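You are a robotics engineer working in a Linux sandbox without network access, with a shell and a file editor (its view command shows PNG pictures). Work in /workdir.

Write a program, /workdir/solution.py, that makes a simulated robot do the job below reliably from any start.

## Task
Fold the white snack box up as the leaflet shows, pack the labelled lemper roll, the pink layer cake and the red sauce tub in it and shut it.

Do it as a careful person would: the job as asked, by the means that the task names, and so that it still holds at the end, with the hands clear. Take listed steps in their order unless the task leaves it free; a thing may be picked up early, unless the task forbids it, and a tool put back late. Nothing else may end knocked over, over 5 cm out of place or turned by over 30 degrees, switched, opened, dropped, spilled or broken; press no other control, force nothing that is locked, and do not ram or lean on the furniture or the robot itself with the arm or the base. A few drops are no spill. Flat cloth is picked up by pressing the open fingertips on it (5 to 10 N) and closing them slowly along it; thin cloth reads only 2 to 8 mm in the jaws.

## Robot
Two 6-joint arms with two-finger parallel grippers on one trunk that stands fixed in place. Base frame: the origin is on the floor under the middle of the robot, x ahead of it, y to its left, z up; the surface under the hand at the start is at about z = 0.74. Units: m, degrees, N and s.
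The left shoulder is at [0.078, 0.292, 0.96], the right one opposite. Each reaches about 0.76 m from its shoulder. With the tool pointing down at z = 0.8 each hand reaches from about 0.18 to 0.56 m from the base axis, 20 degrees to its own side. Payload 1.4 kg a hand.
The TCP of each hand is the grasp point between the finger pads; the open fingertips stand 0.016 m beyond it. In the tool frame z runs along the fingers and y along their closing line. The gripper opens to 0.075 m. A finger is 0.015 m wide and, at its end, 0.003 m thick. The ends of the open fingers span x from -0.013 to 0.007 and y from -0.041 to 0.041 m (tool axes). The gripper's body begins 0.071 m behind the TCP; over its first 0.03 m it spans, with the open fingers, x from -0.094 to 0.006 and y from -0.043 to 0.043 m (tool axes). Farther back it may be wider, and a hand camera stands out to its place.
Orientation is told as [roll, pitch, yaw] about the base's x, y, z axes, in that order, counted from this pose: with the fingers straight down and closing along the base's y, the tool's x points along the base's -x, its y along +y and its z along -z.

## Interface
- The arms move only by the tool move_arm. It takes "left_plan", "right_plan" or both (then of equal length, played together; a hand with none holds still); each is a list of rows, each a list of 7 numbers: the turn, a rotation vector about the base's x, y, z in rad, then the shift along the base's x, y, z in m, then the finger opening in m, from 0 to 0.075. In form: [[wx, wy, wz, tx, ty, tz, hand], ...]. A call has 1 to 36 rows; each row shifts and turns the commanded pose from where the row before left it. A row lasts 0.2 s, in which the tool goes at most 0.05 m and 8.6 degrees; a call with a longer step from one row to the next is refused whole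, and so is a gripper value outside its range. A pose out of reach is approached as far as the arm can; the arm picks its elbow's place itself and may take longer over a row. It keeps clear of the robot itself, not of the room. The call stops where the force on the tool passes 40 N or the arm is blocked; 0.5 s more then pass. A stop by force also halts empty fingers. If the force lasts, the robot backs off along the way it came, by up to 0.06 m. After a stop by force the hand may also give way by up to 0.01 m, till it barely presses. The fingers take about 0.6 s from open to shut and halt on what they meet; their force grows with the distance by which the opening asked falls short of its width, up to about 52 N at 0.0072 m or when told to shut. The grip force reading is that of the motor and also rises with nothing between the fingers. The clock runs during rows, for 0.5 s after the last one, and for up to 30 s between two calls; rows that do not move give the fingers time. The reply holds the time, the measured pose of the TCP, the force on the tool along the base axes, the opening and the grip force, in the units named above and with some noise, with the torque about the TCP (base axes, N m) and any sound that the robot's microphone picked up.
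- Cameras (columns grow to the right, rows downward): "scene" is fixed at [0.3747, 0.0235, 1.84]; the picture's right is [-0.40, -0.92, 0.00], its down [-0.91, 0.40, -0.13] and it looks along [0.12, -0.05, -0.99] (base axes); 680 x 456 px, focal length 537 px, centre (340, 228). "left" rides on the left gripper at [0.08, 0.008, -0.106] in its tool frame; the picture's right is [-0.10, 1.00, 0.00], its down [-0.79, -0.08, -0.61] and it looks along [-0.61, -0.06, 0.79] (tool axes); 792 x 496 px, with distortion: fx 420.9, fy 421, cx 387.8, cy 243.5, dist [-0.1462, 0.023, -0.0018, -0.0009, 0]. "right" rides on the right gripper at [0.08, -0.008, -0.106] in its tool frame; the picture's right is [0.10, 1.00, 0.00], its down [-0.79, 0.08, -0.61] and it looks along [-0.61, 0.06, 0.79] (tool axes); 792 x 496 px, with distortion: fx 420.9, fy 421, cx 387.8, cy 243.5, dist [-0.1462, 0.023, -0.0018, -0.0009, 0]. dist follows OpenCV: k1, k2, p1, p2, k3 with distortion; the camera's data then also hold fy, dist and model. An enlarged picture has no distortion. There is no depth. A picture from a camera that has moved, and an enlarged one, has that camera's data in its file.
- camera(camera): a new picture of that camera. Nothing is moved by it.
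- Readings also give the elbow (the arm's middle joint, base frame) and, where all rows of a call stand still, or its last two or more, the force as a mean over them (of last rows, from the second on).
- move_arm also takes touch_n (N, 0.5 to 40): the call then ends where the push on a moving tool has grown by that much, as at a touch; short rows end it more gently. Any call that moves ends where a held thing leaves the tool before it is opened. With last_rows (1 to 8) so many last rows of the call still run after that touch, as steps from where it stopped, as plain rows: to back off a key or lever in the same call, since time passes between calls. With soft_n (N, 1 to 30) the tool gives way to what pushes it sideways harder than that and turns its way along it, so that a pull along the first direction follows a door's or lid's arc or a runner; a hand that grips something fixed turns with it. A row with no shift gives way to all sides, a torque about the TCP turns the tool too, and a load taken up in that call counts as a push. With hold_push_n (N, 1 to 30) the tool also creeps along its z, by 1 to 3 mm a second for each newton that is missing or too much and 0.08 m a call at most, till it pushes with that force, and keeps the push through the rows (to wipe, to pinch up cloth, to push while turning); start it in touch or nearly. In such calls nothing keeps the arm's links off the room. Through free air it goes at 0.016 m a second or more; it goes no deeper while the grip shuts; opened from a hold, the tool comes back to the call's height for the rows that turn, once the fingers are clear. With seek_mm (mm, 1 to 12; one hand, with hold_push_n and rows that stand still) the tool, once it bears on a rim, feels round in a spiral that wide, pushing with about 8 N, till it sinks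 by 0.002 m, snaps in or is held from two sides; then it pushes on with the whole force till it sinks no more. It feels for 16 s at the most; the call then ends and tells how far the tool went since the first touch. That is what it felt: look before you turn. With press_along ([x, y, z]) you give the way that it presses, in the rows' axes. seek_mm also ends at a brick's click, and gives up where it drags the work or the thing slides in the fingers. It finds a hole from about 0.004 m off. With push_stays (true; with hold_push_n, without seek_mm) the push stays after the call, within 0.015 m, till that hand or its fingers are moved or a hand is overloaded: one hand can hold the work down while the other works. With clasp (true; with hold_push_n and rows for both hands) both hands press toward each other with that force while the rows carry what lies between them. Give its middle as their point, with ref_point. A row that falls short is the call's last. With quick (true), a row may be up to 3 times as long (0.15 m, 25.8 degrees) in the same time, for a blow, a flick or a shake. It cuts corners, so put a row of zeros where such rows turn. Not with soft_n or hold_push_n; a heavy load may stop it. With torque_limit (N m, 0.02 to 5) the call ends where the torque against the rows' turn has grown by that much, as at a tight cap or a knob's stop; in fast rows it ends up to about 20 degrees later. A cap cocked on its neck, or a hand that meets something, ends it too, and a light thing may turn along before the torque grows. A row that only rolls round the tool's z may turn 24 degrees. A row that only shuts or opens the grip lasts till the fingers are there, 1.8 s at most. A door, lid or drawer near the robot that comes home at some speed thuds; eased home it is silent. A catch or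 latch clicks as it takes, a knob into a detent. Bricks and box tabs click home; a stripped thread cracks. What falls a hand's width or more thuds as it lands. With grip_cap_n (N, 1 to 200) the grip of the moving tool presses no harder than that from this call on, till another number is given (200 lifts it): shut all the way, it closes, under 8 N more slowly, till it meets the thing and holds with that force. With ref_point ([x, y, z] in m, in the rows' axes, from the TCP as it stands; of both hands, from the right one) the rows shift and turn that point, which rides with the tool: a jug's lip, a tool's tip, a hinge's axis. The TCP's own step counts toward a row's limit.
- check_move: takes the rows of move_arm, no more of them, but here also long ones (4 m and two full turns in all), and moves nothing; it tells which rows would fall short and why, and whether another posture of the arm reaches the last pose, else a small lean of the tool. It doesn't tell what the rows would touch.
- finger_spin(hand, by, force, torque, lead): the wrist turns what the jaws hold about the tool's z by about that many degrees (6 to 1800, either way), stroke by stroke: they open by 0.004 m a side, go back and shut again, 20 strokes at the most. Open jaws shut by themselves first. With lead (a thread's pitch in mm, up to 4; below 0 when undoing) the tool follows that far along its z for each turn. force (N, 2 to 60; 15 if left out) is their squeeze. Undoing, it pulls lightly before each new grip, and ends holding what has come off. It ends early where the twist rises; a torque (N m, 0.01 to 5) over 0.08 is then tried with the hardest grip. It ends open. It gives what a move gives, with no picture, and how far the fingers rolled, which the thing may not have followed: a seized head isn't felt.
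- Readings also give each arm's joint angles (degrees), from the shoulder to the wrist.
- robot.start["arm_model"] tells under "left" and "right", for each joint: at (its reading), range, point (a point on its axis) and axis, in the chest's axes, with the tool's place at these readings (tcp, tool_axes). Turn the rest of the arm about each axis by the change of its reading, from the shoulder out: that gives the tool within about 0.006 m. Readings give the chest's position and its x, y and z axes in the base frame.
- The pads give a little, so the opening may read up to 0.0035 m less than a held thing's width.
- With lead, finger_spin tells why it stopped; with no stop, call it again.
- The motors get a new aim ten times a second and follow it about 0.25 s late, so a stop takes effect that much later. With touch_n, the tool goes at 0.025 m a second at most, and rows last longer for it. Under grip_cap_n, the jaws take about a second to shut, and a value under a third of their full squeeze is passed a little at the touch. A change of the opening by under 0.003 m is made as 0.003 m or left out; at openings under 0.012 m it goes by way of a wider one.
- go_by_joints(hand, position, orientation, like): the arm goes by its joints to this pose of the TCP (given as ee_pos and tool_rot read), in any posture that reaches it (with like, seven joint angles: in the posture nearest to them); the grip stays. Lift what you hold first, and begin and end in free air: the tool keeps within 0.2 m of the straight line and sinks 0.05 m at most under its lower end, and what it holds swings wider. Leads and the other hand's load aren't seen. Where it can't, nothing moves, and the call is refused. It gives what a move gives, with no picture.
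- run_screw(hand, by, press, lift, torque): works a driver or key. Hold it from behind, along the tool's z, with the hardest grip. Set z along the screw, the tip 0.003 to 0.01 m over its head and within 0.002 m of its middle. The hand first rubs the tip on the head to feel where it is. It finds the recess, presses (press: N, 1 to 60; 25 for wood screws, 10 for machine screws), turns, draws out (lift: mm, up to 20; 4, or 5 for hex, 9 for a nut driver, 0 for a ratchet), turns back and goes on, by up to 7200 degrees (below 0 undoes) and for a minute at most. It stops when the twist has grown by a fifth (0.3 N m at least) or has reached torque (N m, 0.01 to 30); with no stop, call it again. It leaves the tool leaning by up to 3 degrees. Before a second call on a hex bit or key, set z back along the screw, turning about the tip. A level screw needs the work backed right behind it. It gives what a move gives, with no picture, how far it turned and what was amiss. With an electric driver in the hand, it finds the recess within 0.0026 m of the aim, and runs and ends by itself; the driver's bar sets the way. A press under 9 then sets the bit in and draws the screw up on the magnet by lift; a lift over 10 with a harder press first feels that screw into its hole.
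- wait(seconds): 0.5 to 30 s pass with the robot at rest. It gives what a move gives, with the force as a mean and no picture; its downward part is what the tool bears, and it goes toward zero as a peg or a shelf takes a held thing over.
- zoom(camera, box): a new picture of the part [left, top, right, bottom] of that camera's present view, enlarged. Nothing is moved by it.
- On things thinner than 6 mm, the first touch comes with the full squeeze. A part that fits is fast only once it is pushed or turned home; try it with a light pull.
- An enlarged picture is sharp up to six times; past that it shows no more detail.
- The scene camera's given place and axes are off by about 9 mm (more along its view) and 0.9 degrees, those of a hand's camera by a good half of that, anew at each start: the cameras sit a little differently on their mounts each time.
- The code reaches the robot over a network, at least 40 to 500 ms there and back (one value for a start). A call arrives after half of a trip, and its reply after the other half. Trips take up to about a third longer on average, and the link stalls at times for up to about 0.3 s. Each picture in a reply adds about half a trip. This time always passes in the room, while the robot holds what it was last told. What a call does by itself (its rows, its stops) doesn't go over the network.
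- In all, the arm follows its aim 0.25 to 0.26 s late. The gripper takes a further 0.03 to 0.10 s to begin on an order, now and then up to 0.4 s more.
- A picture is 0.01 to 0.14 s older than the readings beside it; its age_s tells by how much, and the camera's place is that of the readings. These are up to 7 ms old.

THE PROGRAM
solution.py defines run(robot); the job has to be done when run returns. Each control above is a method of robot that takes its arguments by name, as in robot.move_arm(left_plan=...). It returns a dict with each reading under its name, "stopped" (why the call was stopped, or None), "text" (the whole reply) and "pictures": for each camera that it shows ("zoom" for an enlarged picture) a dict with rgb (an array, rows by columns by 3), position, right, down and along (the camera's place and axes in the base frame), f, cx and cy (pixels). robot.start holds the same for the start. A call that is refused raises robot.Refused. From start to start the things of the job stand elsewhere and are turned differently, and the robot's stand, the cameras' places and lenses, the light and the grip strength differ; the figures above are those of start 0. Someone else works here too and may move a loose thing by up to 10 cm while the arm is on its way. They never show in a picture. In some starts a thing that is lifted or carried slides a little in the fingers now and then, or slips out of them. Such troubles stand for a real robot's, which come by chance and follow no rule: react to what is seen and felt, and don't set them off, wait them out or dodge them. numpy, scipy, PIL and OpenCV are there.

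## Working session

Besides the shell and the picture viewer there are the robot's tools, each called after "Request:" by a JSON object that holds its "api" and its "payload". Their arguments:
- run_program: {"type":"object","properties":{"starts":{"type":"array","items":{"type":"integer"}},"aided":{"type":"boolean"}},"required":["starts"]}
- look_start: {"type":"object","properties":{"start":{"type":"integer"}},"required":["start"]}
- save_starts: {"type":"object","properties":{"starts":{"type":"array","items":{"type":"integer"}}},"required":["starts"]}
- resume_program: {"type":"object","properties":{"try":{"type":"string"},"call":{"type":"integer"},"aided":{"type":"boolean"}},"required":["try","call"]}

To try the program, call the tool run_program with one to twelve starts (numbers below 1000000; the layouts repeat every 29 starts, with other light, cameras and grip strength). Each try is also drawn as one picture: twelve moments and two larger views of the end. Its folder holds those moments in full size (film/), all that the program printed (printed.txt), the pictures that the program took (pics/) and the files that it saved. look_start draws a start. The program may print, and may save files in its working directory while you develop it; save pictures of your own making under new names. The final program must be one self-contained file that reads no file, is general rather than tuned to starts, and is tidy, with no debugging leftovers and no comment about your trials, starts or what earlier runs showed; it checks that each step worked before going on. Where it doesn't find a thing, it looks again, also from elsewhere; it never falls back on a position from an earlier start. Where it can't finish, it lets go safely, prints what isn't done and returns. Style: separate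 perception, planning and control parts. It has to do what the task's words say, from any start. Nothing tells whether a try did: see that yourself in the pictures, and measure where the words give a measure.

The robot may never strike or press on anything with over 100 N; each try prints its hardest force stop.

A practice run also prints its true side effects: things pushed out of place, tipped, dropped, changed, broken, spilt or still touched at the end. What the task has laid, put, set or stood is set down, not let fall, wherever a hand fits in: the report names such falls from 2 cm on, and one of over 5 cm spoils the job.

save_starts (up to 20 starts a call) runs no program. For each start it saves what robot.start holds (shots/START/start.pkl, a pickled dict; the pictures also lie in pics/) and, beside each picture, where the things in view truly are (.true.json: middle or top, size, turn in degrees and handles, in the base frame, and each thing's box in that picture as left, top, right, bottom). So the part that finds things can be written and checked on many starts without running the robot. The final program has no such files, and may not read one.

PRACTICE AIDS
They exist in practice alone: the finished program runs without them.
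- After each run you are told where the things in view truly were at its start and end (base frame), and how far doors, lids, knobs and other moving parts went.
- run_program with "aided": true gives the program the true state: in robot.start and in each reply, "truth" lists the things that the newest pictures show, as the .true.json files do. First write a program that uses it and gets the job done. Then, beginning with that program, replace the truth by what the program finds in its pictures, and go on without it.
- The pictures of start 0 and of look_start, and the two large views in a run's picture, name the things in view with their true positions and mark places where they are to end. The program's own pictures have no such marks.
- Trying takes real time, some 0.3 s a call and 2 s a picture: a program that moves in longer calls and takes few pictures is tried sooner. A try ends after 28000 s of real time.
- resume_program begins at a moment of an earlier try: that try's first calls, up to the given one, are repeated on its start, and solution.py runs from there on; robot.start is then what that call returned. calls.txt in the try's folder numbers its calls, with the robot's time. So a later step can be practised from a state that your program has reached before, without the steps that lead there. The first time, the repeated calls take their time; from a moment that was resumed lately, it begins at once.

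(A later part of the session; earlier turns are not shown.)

Request:
{"api": "run_program", "payload": {"starts": [113,169,98,105,148,114], "aided": true}}

```text
start 113: the program ran to its end; ended at 106 s after 67 calls; force stops 0; side effects: none; picture: runs/104_start113/film.png
truly, at the start (base frame, m): white snack box middle [0.392, -0.144, 0.741], turned -100.0 degrees; labelled lemper roll middle [0.442, 0.226, 0.757], turned 92.0 degrees; white snack box inside top [0.396, -0.144, 0.743], turned -100.0 degrees; pink layer cake middle [0.619, 0.158, 0.751], turned 97.0 degrees; red sauce tub middle [0.482, -0.462, 0.753], turned 95.0 degrees; white snack box front wall middle [0.299, -0.128, 0.741], turned to 0.0 degrees (shut 90.0, open 0.0); white snack box right outer wall middle [0.37, -0.273, 0.741], turned to 0.0 degrees (shut 90.0, open 0.0); white snack box right front ear middle [0.28, -0.249, 0.741], turned to -0.0 degrees (shut 90.0, open 0.0); white snack box right wall top middle [0.364, -0.308, 0.741], turned to 0.0 degrees (shut 90.0, open 0.0); white snack box back wall middle [0.485, -0.16, 0.741], turned to -0.0 degrees (shut 90.0, open 0.0); white snack box right back ear middle [0.463, -0.28, 0.741], turned to 0.0 degrees (shut 90.0, open 0.0); white snack box right inner wall middle [0.358, -0.343, 0.741], turned to 0.0 degrees (shut 90.0, open 0.0); white snack box left front ear middle [0.321, -0.007, 0.741], turned to -0.0 degrees (shut 90.0, open 0.0); white snack box left outer wall middle [0.414, -0.015, 0.741], turned to 0.0 degrees (shut 90.0, open 0.0); white snack box left back ear middle [0.504, -0.039, 0.741], turned to 0.0 degrees (shut 90.0, open 0.0); white snack box left wall top middle [0.42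, 0.021, 0.741], turned to 0.0 degrees (shut 90.0, open 0.0)
truly, at the end (base frame, m): white snack box middle [0.392, -0.144, 0.741], turned -100.0 degrees; labelled lemper roll middle [0.373, 0.279, 0.757], turned -125.0 degrees; white snack box inside top [0.396, -0.144, 0.743], turned -100.0 degrees; pink layer cake middle [0.601, 0.322, 0.751], turned -179.0 degrees; red sauce tub middle [0.482, -0.462, 0.753], turned 95.0 degrees; white snack box right inner wall middle [0.358, -0.343, 0.741], turned to 0.0 degrees (shut 90.0, open 0.0); white snack box right wall top middle [0.364, -0.308, 0.741], turned to 0.0 degrees (shut 90.0, open 0.0); white snack box right front ear middle [0.28, -0.249, 0.741], turned to -0.0 degrees (shut 90.0, open 0.0); white snack box right outer wall middle [0.37, -0.273, 0.741], turned to 0.0 degrees (shut 90.0, open 0.0); white snack box right back ear middle [0.463, -0.28, 0.741], turned to 0.0 degrees (shut 90.0, open 0.0); white snack box front wall middle [0.299, -0.128, 0.741], turned to 0.0 degrees (shut 90.0, open 0.0); white snack box right lid wing middle [0.558, -0.285, 0.741], turned to 0.0 degrees (shut 90.0, open 0.0); white snack box back wall middle [0.485, -0.16, 0.741], turned to -0.0 degrees (shut 90.0, open 0.0); white snack box left inner wall middle [0.426, 0.056, 0.741], turned to 0.0 degrees (shut 90.0, open 0.0); white snack box lid middle [0.576, -0.175, 0.741], turned to -0.0 degrees (shut 90.0, open 0.0); white snack box left wall top middle [0.42, 0.021, 0.741], turned to 0.0 degrees (shut 90.0, open 0.0)
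truly, parts that move: white snack box front wall turns from 90 (shut) to 0 (open) degrees: 0 at the start, 0 to 0 on the way, 0 at the end; white snack box right outer wall turns from 90 (shut) to 0 (open) degrees: 0 at the start, 0 to 0 on the way, 0 at the end; white snack box right front ear turns from 90 (shut) to 0 (open) degrees: -0 at the start, -0 to -0 on the way, -0 at the end; white snack box right wall top turns from 90 (shut) to 0 (open) degrees: 0 at the start, 0 to 0 on the way, 0 at the end; white snack box back wall turns from 90 (shut) to 0 (open) degrees: -0 at the start, -0 to -0 on the way, -0 at the end; white snack box right back ear turns from 90 (shut) to 0 (open) degrees: 0 at the start, 0 to 0 on the way, 0 at the end; white snack box right inner wall turns from 90 (shut) to 0 (open) degrees: 0 at the start, 0 to 0 on the way, 0 at the end; white snack box left front ear turns from 90 (shut) to 0 (open) degrees: -0 at the start, -0 to -0 on the way, -0 at the end
ok | setbacks 0 | lid=-0.0
> roll l [433. 232.] lean 15 tilt 0 nom 7.0 at 8.3 touch -1.2 -1.2 back 0.8 lag [0.5 0.3 1.6]
> cake l [609. 169.] lean 15 tilt 12 nom 5.6 at 8.9 touch -1.8 -1.2 back 6.2 lag [0.8 0.1 3.3]

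start 169: the program ran to its end; ended at 293 s after 230 calls; force stops 0; side effects: none; picture: runs/104_start169/film.png
truly, at the start (base frame, m): white snack box middle [0.46, -0.228, 0.741], turned -72.0 degrees; labelled lemper roll middle [0.509, 0.155, 0.757], turned 0.0 degrees; white snack box inside top [0.464, -0.226, 0.743], turned -72.0 degrees; pink layer cake middle [0.685, 0.034, 0.751], turned -47.0 degrees; red sauce tub middle [0.491, -0.54, 0.753], turned 104.0 degrees; white snack box front wall middle [0.371, -0.257, 0.741], turned to 0.0 degrees (shut 90.0, open 0.0); white snack box right front ear middle [0.41, -0.373, 0.741], turned to -0.0 degrees (shut 90.0, open 0.0); white snack box left front ear middle [0.334, -0.14, 0.741], turned to -0.0 degrees (shut 90.0, open 0.0); white snack box right outer wall middle [0.501, -0.352, 0.741], turned to 0.0 degrees (shut 90.0, open 0.0); white snack box left outer wall middle [0.42, -0.103, 0.741], turned to 0.0 degrees (shut 90.0, open 0.0); white snack box right wall top middle [0.512, -0.386, 0.741], turned to 0.0 degrees (shut 90.0, open 0.0); white snack box left wall top middle [0.409, -0.069, 0.741], turned to 0.0 degrees (shut 90.0, open 0.0); white snack box back wall middle [0.55, -0.199, 0.741], turned to -0.0 degrees (shut 90.0, open 0.0); white snack box right inner wall middle [0.523, -0.42, 0.741], turned to 0.0 degrees (shut 90.0, open 0.0); white snack box left inner wall middle [0.398, -0.035, 0.741], turned to 0.0 degrees (shut 90.0, open 0.0); white snack box right back ear middle [0.586, -0.316, 0.741], turned to 0.0 degrees (shut 90.0, open 0.0)
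truly, at the end (base frame, m): white snack box middle [0.46, -0.228, 0.741], turned -72.0 degrees; labelled lemper roll middle [0.555, 0.353, 0.757], turned 6.0 degrees; white snack box inside top [0.464, -0.226, 0.743], turned -72.0 degrees; pink layer cake middle [0.426, -0.465, 0.751], turned -172.0 degrees; red sauce tub middle [0.491, -0.54, 0.753], turned 104.0 degrees; white snack box left front ear middle [0.334, -0.14, 0.741], turned to -0.0 degrees (shut 90.0, open 0.0); white snack box left outer wall middle [0.42, -0.103, 0.741], turned to 0.0 degrees (shut 90.0, open 0.0); white snack box left wall top middle [0.409, -0.069, 0.741], turned to 0.0 degrees (shut 90.0, open 0.0); white snack box front wall middle [0.371, -0.257, 0.741], turned to 0.0 degrees (shut 90.0, open 0.0); white snack box left inner wall middle [0.398, -0.035, 0.741], turned to 0.0 degrees (shut 90.0, open 0.0); white snack box left back ear middle [0.511, -0.083, 0.741], turned to 0.0 degrees (shut 90.0, open 0.0); white snack box back wall middle [0.55, -0.199, 0.741], turned to -0.0 degrees (shut 90.0, open 0.0); white snack box right front ear middle [0.41, -0.373, 0.741], turned to -0.0 degrees (shut 90.0, open 0.0); white snack box right outer wall middle [0.501, -0.352, 0.741], turned to 0.0 degrees (shut 90.0, open 0.0); white snack box left lid wing middle [0.604, -0.064, 0.741], turned to 0.0 degrees (shut 90.0, open 0.0); white snack box right wall top middle [0.512, -0.386, 0.741], turned to 0.0 degrees (shut 90.0, open 0.0)
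truly, parts that move: white snack box front wall turns from 90 (shut) to 0 (open) degrees: 0 at the start, 0 to 0 on the way, 0 at the end; white snack box right front ear turns from 90 (shut) to 0 (open) degrees: -0 at the start, -0 to -0 on the way, -0 at the end; white snack box left front ear turns from 90 (shut) to 0 (open) degrees: -0 at the start, -0 to -0 on the way, -0 at the end; white snack box right outer wall turns from 90 (shut) to 0 (open) degrees: 0 at the start, 0 to 0 on the way, 0 at the end; white snack box left outer wall turns from 90 (shut) to 0 (open) degrees: 0 at the start, 0 to 0 on the way, 0 at the end; white snack box right wall top turns from 90 (shut) to 0 (open) degrees: 0 at the start, 0 to 0 on the way, 0 at the end; white snack box left wall top turns from 90 (shut) to 0 (open) degrees: 0 at the start, 0 to 0 on the way, 0 at the end; white snack box back wall turns from 90 (shut) to 0 (open) degrees: -0 at the start, -0 to -0 on the way, -0 at the end
ok | setbacks 7 | lid=-0.0 flap=-0.0?
> roll l [519. 135.] lean 15 tilt 0 nom 7.0 at 9.1 touch -2.4 -1.8 back 0.4 lag [-1.6 -0.3  2.3]
> cake l [691.   5.] lean 49 tilt 0 nom 5.9 at 0.9 touch -3.2 -5.4 back -5.7 lag [-1.7  3.8 -4.8]
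> cake l [688.   9.] lean 49 tilt 0 nom 5.9 at 1.7 touch -1.4 -0.5 back 2.5 lag [-0.7  5.2 -3.9]
> cake l [691.  11.] lean 49 tilt 0 nom 5.9 at 5.0 touch -0.3 0.3 back -1.4 lag [ 0.3  1.9 -0.8]
> cake l [692.  10.] lean 49 tilt 0 nom 5.9 at 0.9 touch -0.7 -0.2 back 2.4 lag [-1.8  2.1 -4.7]
> cake l [693.  11.] lean 49 tilt 0 nom 5.9 at 2.6 touch 0.5 1.4 back -1.4 lag [-1.4  1.4 -3.1]
> cake l [692.  12.] lean 49 tilt 0 nom 5.9 at 1.0 touch -1.9 0.4 back 2.6 lag [-2.1  3.4 -4.6]
> cake r [692.   9.] lean 49 tilt 0 nom 5.9 at 11.1 touch -4.5 -2.6 back 4.3 lag [ 4.3 -2.6  5.4]

start 98: the program ran to its end; ended at 102 s after 86 calls; force stops 0; side effects: none; picture: runs/104_start98/film.png
truly, at the start (base frame, m): white snack box middle [0.472, -0.197, 0.741], turned -94.0 degrees; labelled lemper roll middle [0.706, 0.162, 0.757], turned 50.0 degrees; white snack box inside top [0.476, -0.197, 0.743], turned -94.0 degrees; pink layer cake middle [0.44, 0.25, 0.751], turned 176.0 degrees; red sauce tub middle [0.369, -0.499, 0.753], turned -14.0 degrees; white snack box right front ear middle [0.371, -0.312, 0.741], turned to -0.0 degrees (shut 90.0, open 0.0); white snack box front wall middle [0.379, -0.19, 0.741], turned to 0.0 degrees (shut 90.0, open 0.0); white snack box left front ear middle [0.389, -0.068, 0.741], turned to -0.0 degrees (shut 90.0, open 0.0); white snack box right outer wall middle [0.462, -0.327, 0.741], turned to 0.0 degrees (shut 90.0, open 0.0); white snack box left inner wall middle [0.487, 0.005, 0.741], turned to 0.0 degrees (shut 90.0, open 0.0); white snack box right wall top middle [0.46, -0.363, 0.741], turned to 0.0 degrees (shut 90.0, open 0.0); white snack box left wall top middle [0.485, -0.03, 0.741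], turned to 0.0 degrees (shut 90.0, open 0.0); white snack box right inner wall middle [0.457, -0.398, 0.741], turned to 0.0 degrees (shut 90.0, open 0.0); white snack box left outer wall middle [0.482, -0.066, 0.741], turned to 0.0 degrees (shut 90.0, open 0.0); white snack box right back ear middle [0.555, -0.326, 0.741], turned to 0.0 degrees (shut 90.0, open 0.0); white snack box back wall middle [0.566, -0.204, 0.741], turned to -0.0 degrees (shut 90.0, open 0.0)
truly, at the end (base frame, m): white snack box middle [0.472, -0.197, 0.741], turned -94.0 degrees; labelled lemper roll middle [0.605, 0.336, 0.757], turned -9.0 degrees; white snack box inside top [0.476, -0.197, 0.743], turned -94.0 degrees; pink layer cake middle [0.373, 0.288, 0.751], turned -152.0 degrees; red sauce tub middle [0.369, -0.499, 0.753], turned -14.0 degrees; white snack box right front ear middle [0.371, -0.312, 0.741], turned to -0.0 degrees (shut 90.0, open 0.0); white snack box right inner wall middle [0.457, -0.398, 0.741], turned to 0.0 degrees (shut 90.0, open 0.0); white snack box right wall top middle [0.46, -0.363, 0.741], turned to 0.0 degrees (shut 90.0, open 0.0); white snack box right outer wall middle [0.462, -0.327, 0.741], turned to 0.0 degrees (shut 90.0, open 0.0); white snack box front wall middle [0.379, -0.19, 0.741], turned to 0.0 degrees (shut 90.0, open 0.0); white snack box right back ear middle [0.555, -0.326, 0.741], turned to 0.0 degrees (shut 90.0, open 0.0); white snack box back wall middle [0.566, -0.204, 0.741], turned to -0.0 degrees (shut 90.0, open 0.0); white snack box left front ear middle [0.389, -0.068, 0.741], turned to -0.0 degrees (shut 90.0, open 0.0); white snack box right lid wing middle [0.651, -0.322, 0.741], turned to 0.0 degrees (shut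 90.0, open 0.0); white snack box left outer wall middle [0.482, -0.066, 0.741], turned to 0.0 degrees (shut 90.0, open 0.0)
truly, parts that move: white snack box right front ear turns from 90 (shut) to 0 (open) degrees: -0 at the start, -0 to -0 on the way, -0 at the end; white snack box front wall turns from 90 (shut) to 0 (open) degrees: 0 at the start, 0 to 0 on the way, 0 at the end; white snack box left front ear turns from 90 (shut) to 0 (open) degrees: -0 at the start, -0 to -0 on the way, -0 at the end; white snack box right outer wall turns from 90 (shut) to 0 (open) degrees: 0 at the start, 0 to 0 on the way, 0 at the end; white snack box left inner wall turns from 90 (shut) to 0 (open) degrees: 0 at the start, 0 to 0 on the way, 0 at the end; white snack box right wall top turns from 90 (shut) to 0 (open) degrees: 0 at the start, 0 to 0 on the way, 0 at the end; white snack box left wall top turns from 90 (shut) to 0 (open) degrees: 0 at the start, 0 to 0 on the way, 0 at the end; white snack box right inner wall turns from 90 (shut) to 0 (open) degrees: 0 at the start, 0 to 0 on the way, 0 at the end
ok | setbacks 1 | lid=-0.0?
> roll l [701. 157.] lean 46 tilt -12 nom 3.9 at 7.6 touch -0.2 1.4 back 3.1 lag [ 1.3 -3.6  3.9]
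> cake l [372. 226.] lean 15 tilt 0 nom 7.0 at 7.1 touch -0.4 -0.4 back 4.1 lag [-2.  -0.6  0.1]

start 105: the program ran to its end; ended at 111 s after 77 calls; force stops 0; side effects: none; picture: runs/104_start105/film.png
truly, at the start (base frame, m): white snack box middle [0.503, -0.262, 0.741], turned -8.0 degrees; labelled lemper roll middle [0.655, 0.149, 0.757], turned -122.0 degrees; white snack box inside top [0.503, -0.258, 0.743], turned -8.0 degrees; pink layer cake middle [0.425, 0.073, 0.751], turned -149.0 degrees; red sauce tub middle [0.441, -0.605, 0.753], turned -19.0 degrees; white snack box left front ear middle [0.368, -0.336, 0.741], turned to -0.0 degrees (shut 90.0, open 0.0); white snack box left outer wall middle [0.373, -0.243, 0.741], turned to 0.0 degrees (shut 90.0, open 0.0); white snack box left wall top middle [0.337, -0.238, 0.741], turned to 0.0 degrees (shut 90.0, open 0.0); white snack box left inner wall middle [0.302, -0.233, 0.741], turned to 0.0 degrees (shut 90.0, open 0.0); white snack box front wall middle [0.489, -0.354, 0.741], turned to 0.0 degrees (shut 90.0, open 0.0); white snack box left back ear middle [0.394, -0.153, 0.741], turned to 0.0 degrees (shut 90.0, open 0.0); white snack box back wall middle [0.516, -0.168, 0.741], turned to -0.0 degrees (shut 90.0, open 0.0); white snack box right front ear middle [0.611, -0.371, 0.741], turned to -0.0 degrees (shut 90.0, open 0.0); white snack box left lid wing middle [0.419, -0.061, 0.741], turned to 0.0 degrees (shut 90.0, open 0.0); white snack box right outer wall middle [0.632, -0.28, 0.741], turned to 0.0 degrees (shut 90.0, open 0.0); white snack box lid middle [0.529, -0.077, 0.741], turned to -0.0 degrees (shut 90.0, open 0.0)
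truly, at the end (base frame, m): white snack box middle [0.503, -0.262, 0.741], turned -8.0 degrees; labelled lemper roll middle [0.597, 0.327, 0.757], turned 170.0 degrees; white snack box inside top [0.503, -0.258, 0.743], turned -8.0 degrees; pink layer cake middle [0.364, 0.364, 0.751], turned -138.0 degrees; red sauce tub middle [0.441, -0.605, 0.753], turned -19.0 degrees; white snack box left front ear middle [0.368, -0.336, 0.741], turned to -0.0 degrees (shut 90.0, open 0.0); white snack box left inner wall middle [0.302, -0.233, 0.741], turned to 0.0 degrees (shut 90.0, open 0.0); white snack box left wall top middle [0.337, -0.238, 0.741], turned to 0.0 degrees (shut 90.0, open 0.0); white snack box left outer wall middle [0.373, -0.243, 0.741], turned to 0.0 degrees (shut 90.0, open 0.0); white snack box front wall middle [0.489, -0.354, 0.741], turned to 0.0 degrees (shut 90.0, open 0.0); white snack box left back ear middle [0.394, -0.153, 0.741], turned to 0.0 degrees (shut 90.0, open 0.0); white snack box back wall middle [0.516, -0.168, 0.741], turned to -0.0 degrees (shut 90.0, open 0.0); white snack box right front ear middle [0.611, -0.371, 0.741], turned to -0.0 degrees (shut 90.0, open 0.0); white snack box left lid wing middle [0.419, -0.061, 0.741], turned to 0.0 degrees (shut 90.0, open 0.0); white snack box right outer wall middle [0.632, -0.28, 0.741], turned to 0.0 degrees (shut 90.0, open 0.0)
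truly, parts that move: white snack box left front ear turns from 90 (shut) to 0 (open) degrees: -0 at the start, -0 to -0 on the way, -0 at the end; white snack box left outer wall turns from 90 (shut) to 0 (open) degrees: 0 at the start, 0 to 0 on the way, 0 at the end; white snack box left wall top turns from 90 (shut) to 0 (open) degrees: 0 at the start, 0 to 0 on the way, 0 at the end; white snack box left inner wall turns from 90 (shut) to 0 (open) degrees: 0 at the start, 0 to 0 on the way, 0 at the end; white snack box front wall turns from 90 (shut) to 0 (open) degrees: 0 at the start, 0 to 0 on the way, 0 at the end; white snack box left back ear turns from 90 (shut) to 0 (open) degrees: 0 at the start, 0 to 0 on the way, 0 at the end; white snack box back wall turns from 90 (shut) to 0 (open) degrees: -0 at the start, -0 to -0 on the way, -0 at the end; white snack box right front ear turns from 90 (shut) to 0 (open) degrees: -0 at the start, -0 to -0 on the way, -0 at the end
ok | setbacks 0 | lid=-0.0? flap=-0.0?
> roll l [651. 150.] lean 28 tilt -12 nom 4.6 at 6.9 touch -0.2 2.0 back 4.7 lag [ 0.  -1.1  2.4]
> cake l [421.  74.] lean 15 tilt 0 nom 7.0 at 10.2 touch 0.2 0.4 back 1.6 lag [-0.1  0.   3.3]

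start 148: the program ran to its end; ended at 83 s after 56 calls; force stops 0; side effects: none; picture: runs/104_start148/film.png
truly, at the start (base frame, m): white snack box middle [0.321, -0.121, 0.741], turned -111.0 degrees; labelled lemper roll middle [0.46, 0.319, 0.757], turned -119.0 degrees; white snack box inside top [0.325, -0.122, 0.743], turned -111.0 degrees; pink layer cake middle [0.229, 0.192, 0.751], turned -141.0 degrees; red sauce tub middle [0.331, -0.39, 0.753], turned 122.0 degrees; white snack box back wall middle [0.409, -0.155, 0.741], turned to -0.0 degrees (shut 90.0, open 0.0); white snack box right back ear middle [0.363, -0.269, 0.741], turned to 0.0 degrees (shut 90.0, open 0.0); white snack box right outer wall middle [0.273, -0.243, 0.741], turned to 0.0 degrees (shut 90.0, open 0.0); white snack box right wall top middle [0.26, -0.276, 0.741], turned to 0.0 degrees (shut 90.0, open 0.0); white snack box left inner wall middle [0.395, 0.067, 0.741], turned to 0.0 degrees (shut 90.0, open 0.0); white snack box left front ear middle [0.28, 0.027, 0.741], turned to -0.0 degrees (shut 90.0, open 0.0); white snack box right lid wing middle [0.455, -0.293, 0.741], turned to 0.0 degrees (shut 90.0, open 0.0); white snack box lid middle [0.495, -0.189, 0.741], turned to -0.0 degrees (shut 90.0, open 0.0); white snack box left wall top middle [0.382, 0.034, 0.741], turned to 0.0 degrees (shut 90.0, open 0.0); white snack box right inner wall middle [0.247, -0.309, 0.741], turned to 0.0 degrees (shut 90.0, open 0.0); white snack box left outer wall middle [0.369, 0.001, 0.741], turned to 0.0 degrees (shut 90.0, open 0.0)
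truly, at the end (base frame, m): white snack box middle [0.321, -0.121, 0.741], turned -111.0 degrees; labelled lemper roll middle [0.447, 0.413, 0.757], turned -120.0 degrees; white snack box inside top [0.325, -0.122, 0.743], turned -111.0 degrees; pink layer cake middle [0.432, -0.386, 0.751], turned 149.0 degrees; red sauce tub middle [0.331, -0.39, 0.753], turned 122.0 degrees; white snack box right inner wall middle [0.247, -0.309, 0.741], turned to 0.0 degrees (shut 90.0, open 0.0); white snack box right wall top middle [0.26, -0.276, 0.741], turned to 0.0 degrees (shut 90.0, open 0.0); white snack box right back ear middle [0.363, -0.269, 0.741], turned to 0.0 degrees (shut 90.0, open 0.0); white snack box right outer wall middle [0.273, -0.243, 0.741], turned to 0.0 degrees (shut 90.0, open 0.0); white snack box right lid wing middle [0.455, -0.293, 0.741], turned to 0.0 degrees (shut 90.0, open 0.0); white snack box right front ear middle [0.19, -0.201, 0.741], turned to -0.0 degrees (shut 90.0, open 0.0); white snack box back wall middle [0.409, -0.155, 0.741], turned to -0.0 degrees (shut 90.0, open 0.0); white snack box lid middle [0.495, -0.189, 0.741], turned to -0.0 degrees (shut 90.0, open 0.0); white snack box front wall middle [0.234, -0.087, 0.741], turned to 0.0 degrees (shut 90.0, open 0.0); white snack box tuck flap middle [0.577, -0.222, 0.741], turned to -0.0 degrees (shut 90.0, open 0.0); white snack box left inner wall middle [0.395, 0.067, 0.741], turned to 0.0 degrees (shut 90.0, open 0.0)
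truly, parts that move: white snack box back wall turns from 90 (shut) to 0 (open) degrees: -0 at the start, -0 to -0 on the way, -0 at the end; white snack box right back ear turns from 90 (shut) to 0 (open) degrees: 0 at the start, 0 to 0 on the way, 0 at the end; white snack box right outer wall turns from 90 (shut) to 0 (open) degrees: 0 at the start, 0 to 0 on the way, 0 at the end; white snack box right wall top turns from 90 (shut) to 0 (open) degrees: 0 at the start, 0 to 0 on the way, 0 at the end; white snack box left inner wall turns from 90 (shut) to 0 (open) degrees: 0 at the start, 0 to 0 on the way, 0 at the end; white snack box left front ear turns from 90 (shut) to 0 (open) degrees: -0 at the start, -0 to -0 on the way, -0 at the end; white snack box right lid wing turns from 90 (shut) to 0 (open) degrees: 0 at the start, 0 to 0 on the way, 0 at the end; white snack box lid turns from 90 (shut) to 0 (open) degrees: -0 at the start, -0 to -0 on the way, -0 at the end
ok | setbacks 1 | lid=-0.0 flap=-0.0
> cake r [213. 193.] lean 49 tilt 0 nom 5.9 at 8.0 touch 0.8 0.5 back 1.9 lag [ 1.4 -0.7  2.4]

start 114: the program ran to its end; ended at 89 s after 70 calls; force stops 0; side effects: none; picture: runs/104_start114/film.png
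truly, at the start (base frame, m): white snack box middle [0.463, -0.175, 0.741], turned -132.0 degrees; labelled lemper roll middle [0.467, 0.205, 0.757], turned 39.0 degrees; white snack box inside top [0.465, -0.177, 0.743], turned -132.0 degrees; pink layer cake middle [0.49, 0.307, 0.751], turned 168.0 degrees; red sauce tub middle [0.527, -0.486, 0.753], turned 107.0 degrees; white snack box right front ear middle [0.312, -0.204, 0.741], turned to -0.0 degrees (shut 90.0, open 0.0); white snack box right outer wall middle [0.375, -0.272, 0.741], turned to 0.0 degrees (shut 90.0, open 0.0); white snack box right wall top middle [0.351, -0.299, 0.741], turned to 0.0 degrees (shut 90.0, open 0.0); white snack box right inner wall middle [0.328, -0.325, 0.741], turned to 0.0 degrees (shut 90.0, open 0.0); white snack box front wall middle [0.393, -0.112, 0.741], turned to 0.0 degrees (shut 90.0, open 0.0); white snack box right back ear middle [0.45, -0.328, 0.741], turned to 0.0 degrees (shut 90.0, open 0.0); white snack box back wall middle [0.533, -0.237, 0.741], turned to -0.0 degrees (shut 90.0, open 0.0); white snack box left front ear middle [0.475, -0.022, 0.741], turned to -0.0 degrees (shut 90.0, open 0.0); white snack box left outer wall middle [0.55, -0.077, 0.741], turned to 0.0 degrees (shut 90.0, open 0.0); white snack box right lid wing middle [0.528, -0.382, 0.741], turned to 0.0 degrees (shut 90.0, open 0.0); white snack box lid middle [0.601, -0.299, 0.741], turned to -0.0 degrees (shut 90.0, open 0.0)
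truly, at the end (base frame, m): white snack box middle [0.463, -0.175, 0.741], turned -132.0 degrees; labelled lemper roll middle [0.353, 0.287, 0.757], turned 58.0 degrees; white snack box inside top [0.465, -0.177, 0.743], turned -132.0 degrees; pink layer cake middle [0.559, 0.338, 0.751], turned -175.0 degrees; red sauce tub middle [0.527, -0.486, 0.753], turned 107.0 degrees; white snack box right inner wall middle [0.328, -0.325, 0.741], turned to 0.0 degrees (shut 90.0, open 0.0); white snack box right wall top middle [0.351, -0.299, 0.741], turned to 0.0 degrees (shut 90.0, open 0.0); white snack box right outer wall middle [0.375, -0.272, 0.741], turned to 0.0 degrees (shut 90.0, open 0.0); white snack box right back ear middle [0.45, -0.328, 0.741], turned to 0.0 degrees (shut 90.0, open 0.0); white snack box right front ear middle [0.312, -0.204, 0.741], turned to -0.0 degrees (shut 90.0, open 0.0); white snack box right lid wing middle [0.528, -0.382, 0.741], turned to 0.0 degrees (shut 90.0, open 0.0); white snack box back wall middle [0.533, -0.237, 0.741], turned to -0.0 degrees (shut 90.0, open 0.0); white snack box front wall middle [0.393, -0.112, 0.741], turned to 0.0 degrees (shut 90.0, open 0.0); white snack box lid middle [0.601, -0.299, 0.741], turned to -0.0 degrees (shut 90.0, open 0.0); white snack box tuck flap middle [0.667, -0.358, 0.741], turned to -0.0 degrees (shut 90.0, open 0.0)
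truly, parts that move: white snack box right front ear turns from 90 (shut) to 0 (open) degrees: -0 at the start, -0 to -0 on the way, -0 at the end; white snack box right outer wall turns from 90 (shut) to 0 (open) degrees: 0 at the start, 0 to 0 on the way, 0 at the end; white snack box right wall top turns from 90 (shut) to 0 (open) degrees: 0 at the start, 0 to 0 on the way, 0 at the end; white snack box right inner wall turns from 90 (shut) to 0 (open) degrees: 0 at the start, 0 to 0 on the way, 0 at the end; white snack box front wall turns from 90 (shut) to 0 (open) degrees: 0 at the start, 0 to 0 on the way, 0 at the end; white snack box right back ear turns from 90 (shut) to 0 (open) degrees: 0 at the start, 0 to 0 on the way, 0 at the end; white snack box back wall turns from 90 (shut) to 0 (open) degrees: -0 at the start, -0 to -0 on the way, -0 at the end; white snack box left front ear turns from 90 (shut) to 0 (open) degrees: -0 at the start, -0 to -0 on the way, -0 at the end
ok | setbacks 0 | lid=-0.0 flap=-0.0
> roll l [476. 199.] lean 15 tilt 0 nom 7.0 at 9.3 touch -1.2 -0.2 back 3.6 lag [0.7 0.2 2.3]
> cake l [502. 301.] lean 15 tilt 0 nom 7.0 at 8.1 touch 0.0 0.2 back 1.8 lag [-2.3  0.5  1.2]
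```

```bash
cd /workdir; ls; wc -l src/*.py; cat src/e_control.py src/f_senses.py
```

```text
dev
marks
pics
runs
shots
solution.py
src
start0
tools
view
   156 src/a_math.py
   242 src/b_model.py
   518 src/c_vision.py
   693 src/d_plan.py
   158 src/e_control.py
    99 src/f_senses.py
   629 src/g_job.py
  2495 total


# ----------------------------------------------------------------------------
# Control
# ----------------------------------------------------------------------------
class Stopped(Setback):
    """The robot ended a move early."""


class Arms:
    """Moves the soft arms: a force is made by commanding a pose beyond the one that the hand is to have."""

    def __init__(self, robot, estimate):
        self.robot, self.estimate, self.reading = robot, estimate, robot.start
        self.command, self.aim, self.clicks = {}, {}, 0
        self.adrift = set(HANDS)
        for hand in HANDS:
            self.anchor(hand, self.reading[hand + '_opening'])

    def joints(self, hand):
        return inverse(hand, np.array(self.reading[hand + '_ee_pos']), from_rpy(self.reading[hand + '_tool_rot']))

    def opening(self, hand):
        return self.reading[hand + '_opening']

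    def grip_force(self, hand):
        return self.reading[hand + '_grip_force']

    def anchor(self, hand, opening):
        """Takes the pose of a hand that touches nothing as its command."""
        q = self.joints(hand)
        self.command[hand] = q
        self.aim[hand] = aim_of(hand, q + self.estimate.joint_error(hand, q), opening)

    def spring_torques(self, hand):
        return JOINT_STIFFNESS * (self.command[hand] - self.joints(hand))

    def actual(self, hand):
        """The present aim with the place, axes and force that the hand truly has."""
        q, aim, torques = self.joints(hand), self.aim[hand], self.spring_torques(hand)
        p, R, joints, axes = arm_links(hand, q + self.estimate.joint_error(hand, q) - JOINT_GIVE * torques)
        point = p + R @ aim.offset
        trust = vec(1, 1, 1, 4, 4, 4)
        force = np.linalg.lstsq(np.cross(axes, point - joints) * trust[:, None], torques * trust, rcond=None)[0]
        return aim.but(point=point, axes=R, force=force)

    def lag(self, hand):
        """Where the hand truly is, as seen from its aim."""
        return self.actual(hand).point - self.aim[hand].point

    def command_for(self, hand, aim):
        """The joint angles to ask for; an aim just beyond the arm's range is approached as far as may be."""
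        close = []
        for near in drawn_in(hand, aim):
            q = near.joints(hand)
            if q is not None:
                q = near.command(hand, q) - self.estimate.joint_error(hand, q)
            if joint_margin(q) > 0:
                return q
            close += [q] if joint_margin(q) > -6 else []
        if not close:
            raise Setback('a pose is out of reach of the %s hand' % hand)
        return np.clip(close[0], JOINT_RANGE[:, 0] + 0.005, JOINT_RANGE[:, 1] - 0.005)

    def follow(self, paths, pace=0.012, **options):
        """Leads hands through their lists of aims in step, by at most `pace` metres of command a row."""
        count = max(len(path) for path in paths.values())
        stations = {hand: [self.aim[hand]] + path + path[-1:] * (count - len(path)) for hand, path in paths.items()}
        steps = {hand: [] for hand in paths}
        for i in range(count):
            ends = {hand: (steps[hand][-1][1] if steps[hand] else self.command[hand],
                           self.command_for(hand, stations[hand][i + 1])) for hand in paths}
            rows = max(self.rows_between(hand, *ends[hand], pace) for hand in paths)
            for hand in paths:
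                a, b = stations[hand][i:i + 2]
                slack = ends[hand][0] - self.command_for(hand, a)
                for share in np.linspace(0, 1, rows + 1)[1:]:
                    aim = a.towards(b, share)
                    steps[hand].append((aim, self.command_for(hand, aim) + slack * (1 - share)))
        self.play(steps, **options)

    def swing(self, paths, pace=0.04):
        """Takes hands through their lists of aims in free air, straight by the joints."""
        count = max(len(path) for path in paths.values())
        steps = {hand: [(self.aim[hand], self.command[hand])] for hand in paths}
        for i in range(count):
            aims = {hand: path[min(i, len(path) - 1)] for hand, path in paths.items()}
            ends = {hand: (steps[hand][-1][1], self.command_for(hand, aims[hand])) for hand in paths}
            rows = max(self.rows_between(hand, *ends[hand], pace) for hand in paths)
            for hand, (a, b) in ends.items():
                steps[hand] += [(aims[hand], a + (b - a) * share) for share in np.linspace(0, 1, rows + 1)[1:]]
        self.play({hand: way[1:] for hand, way in steps.items()})

    @staticmethod
    def rows_between(hand, a, b, pace):
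        poses = [forward(hand, a + (b - a) * share) for share in np.linspace(0, 1, 7)]
        shift = max(np.linalg.norm(v[0] - u[0]) for u, v in zip(poses, poses[1:]))
        twist = max(np.linalg.norm(log_rot(v[1] @ u[1].T)) for u, v in zip(poses, poses[1:]))
        return int(np.ceil(6 * max(shift / pace, np.degrees(twist) / min(7.0, 500 * pace), 0.01)))

    def play(self, steps, in_order=lambda: True, **options):
        """Sends lists of (aim, commanded joints) to the robot, a row each. Where something leaves the fingers, they go
        on if all is still `in_order`. Any stop makes the measured poses the commands of both hands."""
        done, lapses = 0, 0
        while done < max(map(len, steps.values())):
            ways = {hand: way[done:done + 36] for hand, way in steps.items()}
            self.ask(self.robot.move_arm, **{hand + '_plan': self.rows(hand, way) for hand, way in ways.items()}, **options)
            for hand, way in ways.items():
                self.aim[hand], self.command[hand] = way[-1]
            self.clicks += self.reading['text'].count('click')
            stop = self.reading['stopped']
            if stop:
                idle = {hand: [(self.aim[hand], self.command[hand])] * max(map(len, steps.values())) for hand in HANDS}
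                self.command, self.adrift = {hand: self.joints(hand) for hand in HANDS}, set(HANDS)
                if 'left the tool' not in stop or lapses > 5 or not in_order():
                    raise Stopped(stop)
                row = done + int(re.search(r'row (\d+)', stop).group(1)) - 1
                steps, done, lapses = self.rejoined({**idle, **steps}, row), 0, lapses + 1
            elif 'out of reach' in self.reading['text']:
                self.adrift.update(steps)
                raise Setback('a pose was out of reach')
            else:
                done += 36

    def rows(self, hand, way):
        poses = [forward(hand, q) for q in [self.command[hand]] + [q for _, q in way]]
        return [[float(v) for v in (*log_rot(b[1] @ a[1].T), *(b[0] - a[0]), aim.opening)]
                for a, b, (aim, _) in zip(poses, poses[1:], way)]

    def ask(self, control, **arguments):
        try:
            self.reading = control(**arguments)
        except self.robot.Refused as refusal:
            raise Setback('the robot refused a move (%s)' % refusal)

    def wait(self, seconds):
        self.ask(self.robot.wait, seconds=seconds)

    def escape(self, hand, opening):
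        """Opens the fingers and lifts the hand straight up, wherever it is."""
        rows = [[0, 0, 0, 0, 0, rise, opening] for rise in [0] * 3 + [0.02] * 6]
        self.ask(self.robot.move_arm, **{hand + '_plan': rows})
        self.anchor(hand, opening)
        self.adrift.add(hand)

    def rejoined(self, steps, row):
        """The steps from a row on, after rows that lead there from the present commands."""
        count = max(self.rows_between(hand, self.command[hand], way[row][1], 0.02) for hand, way in steps.items())
        return {hand: [(way[row][0], self.command[hand] + (way[row][1] - self.command[hand]) * k / count)
                       for k in range(1, count)] + way[row:] for hand, way in steps.items()}

    def realign(self, hand):
        """A stop leaves the robot's command known only roughly; a move to an absolute pose in free air mends that."""
        if hand in self.adrift:
            position, axes = forward(hand, self.command[hand])
            self.ask(self.robot.go_by_joints, hand=hand, position=position.tolist(), orientation=to_rpy(axes).tolist(),
                     like=self.reading[hand + '_joint angles'])
            self.adrift.discard(hand)


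# ----------------------------------------------------------------------------
# Looking
# ----------------------------------------------------------------------------
NEAR_SEARCH = WIDE_SEARCH[1:]
FINE_SEARCH = ((8, (4, 3, 2)), WIDE_SEARCH[-1])


class Eyes:
    """Takes pictures and feeds them to the estimate."""

    def __init__(self, robot, arms):
        self.robot, self.arms, self.estimate = robot, arms, arms.estimate
        self.scene = self.wrap(robot.start['pictures']['scene'], 'scene')
        self.white, self.tabletop = {}, Tabletop()

    def wrap(self, picture, camera):
        view = View(picture, camera, {h: self.arms.joints(h) for h in HANDS}, {h: self.arms.opening(h) for h in HANDS})
        self.estimate.aim_view(view)
        return view

    def view(self, camera):
        return self.wrap(self.robot.camera(camera=camera)['pictures'][camera], camera)

    def close_up(self, points):
        """An enlarged picture from the scene camera that takes in the points."""
        self.estimate.aim_view(self.scene)
        pixels, size = self.scene.project(points)[0], self.scene.size
        half = size * np.clip(((np.ptp(pixels, axis=0) + 24) / size).max(), 0.17, 1.0) / 2
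        middle = np.clip((pixels.min(0) + pixels.max(0)) / 2, half, size - half)
        box = [int(v) for v in (*(middle - half), *(middle + half))]
        return self.wrap(self.robot.zoom(camera='scene', box=box)['pictures']['zoom'], 'scene')

    def box_view(self):
        return self.close_up(carton_points(self.estimate.carton()))

    def refine(self, view, search=NEAR_SEARCH, least=0.55):
        hidden = self.estimate.robot_cover(view)
        fit = self.estimate.fit_carton(view, hidden, self.estimate.x, search)
        if fit is None or fit.score < least:
            return None
        self.estimate.accept(fit)
        if view.camera not in self.white and fit.weight.sum() > 40:
            self.white[view.camera] = card_colour(view, hidden, self.estimate.carton())
        return fit

    def search_box(self, view, twists, least=0.55):
        """Looks for the box all over a view, turned by any of the twists."""
        found, score = find_carton(view, self.estimate.robot_cover(view), self.estimate.carton(), twists)
        if score < 0.25:
            return None
        known = self.estimate.x.copy(), self.estimate.cov.copy()
        self.estimate.expect_place(found.centre, found.yaw, 0.02, 4)
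        fit = self.refine(view, FINE_SEARCH if view.camera == 'scene' else WIDE_SEARCH, least)
        if fit is None:
            self.estimate.x, self.estimate.cov = known
        return fit

    def measure_bend(self, view, crease, low, high):
        """Finds a crease's angle within a range; None where the view doesn't show it."""
        angles = np.arange(low, high + 0.1, 1.0)
        evidence = self.estimate.scan_bend(view, self.estimate.robot_cover(view), crease, angles)
        if evidence.max() < 2:
            return None
        self.estimate.expect_bend(crease, angles[evidence.argmax()], 3)
        self.refine(view, least=0.45)
        return self.estimate.carton().bends[crease]

    def measure_by_outline(self, view, crease, low, high):
        """Finds a crease's angle within a range from the carton's outline against the table."""
        angles = np.arange(high, low - 0.1, -2.0)
        return angles[self.estimate.scan_outline(view, self.tints(view), self.estimate.robot_cover(view), crease, angles).argmax()]

    def shows_card(self, corners):
        """Whether mostly card is seen within a patch of the table that should be bare."""
        view = self.close_up(corners)
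        patch = view.cover([corners]) & ~self.estimate.robot_cover(view)
        return self.tints(view)['pale'][patch].sum() > 0.6 * patch.sum() + 50

    def tints(self, view):
        return tint_masks(view, self.white.get(view.camera, self.white['scene']))

    def map_table(self, views):
        for view in views:
            hidden = self.estimate.robot_cover(view)
            self.tabletop.add(view, self.tints(view), hidden)
        self.tabletop.conclude(self.estimate.carton())

    def colour_share(self, view, snack):
        """The share of a snack's outline that a view shows in the snack's own colour."""
        inside = view.cover([snack.placed(snack.body)]) & ~self.estimate.robot_cover(view)
        return self.tints(view)[snack.colour][inside].sum() / (inside.sum() + 1)

    def spot(self, view, snack, in_place=False):
        """A snack as a view shows it, and how well it fits."""
        hidden = self.estimate.robot_cover(view)
        card = view.cover(self.estimate.carton().pieces(), 2)
        return find_snack(view, self.tints(view), hidden, card, snack, self.tabletop, in_place)
```

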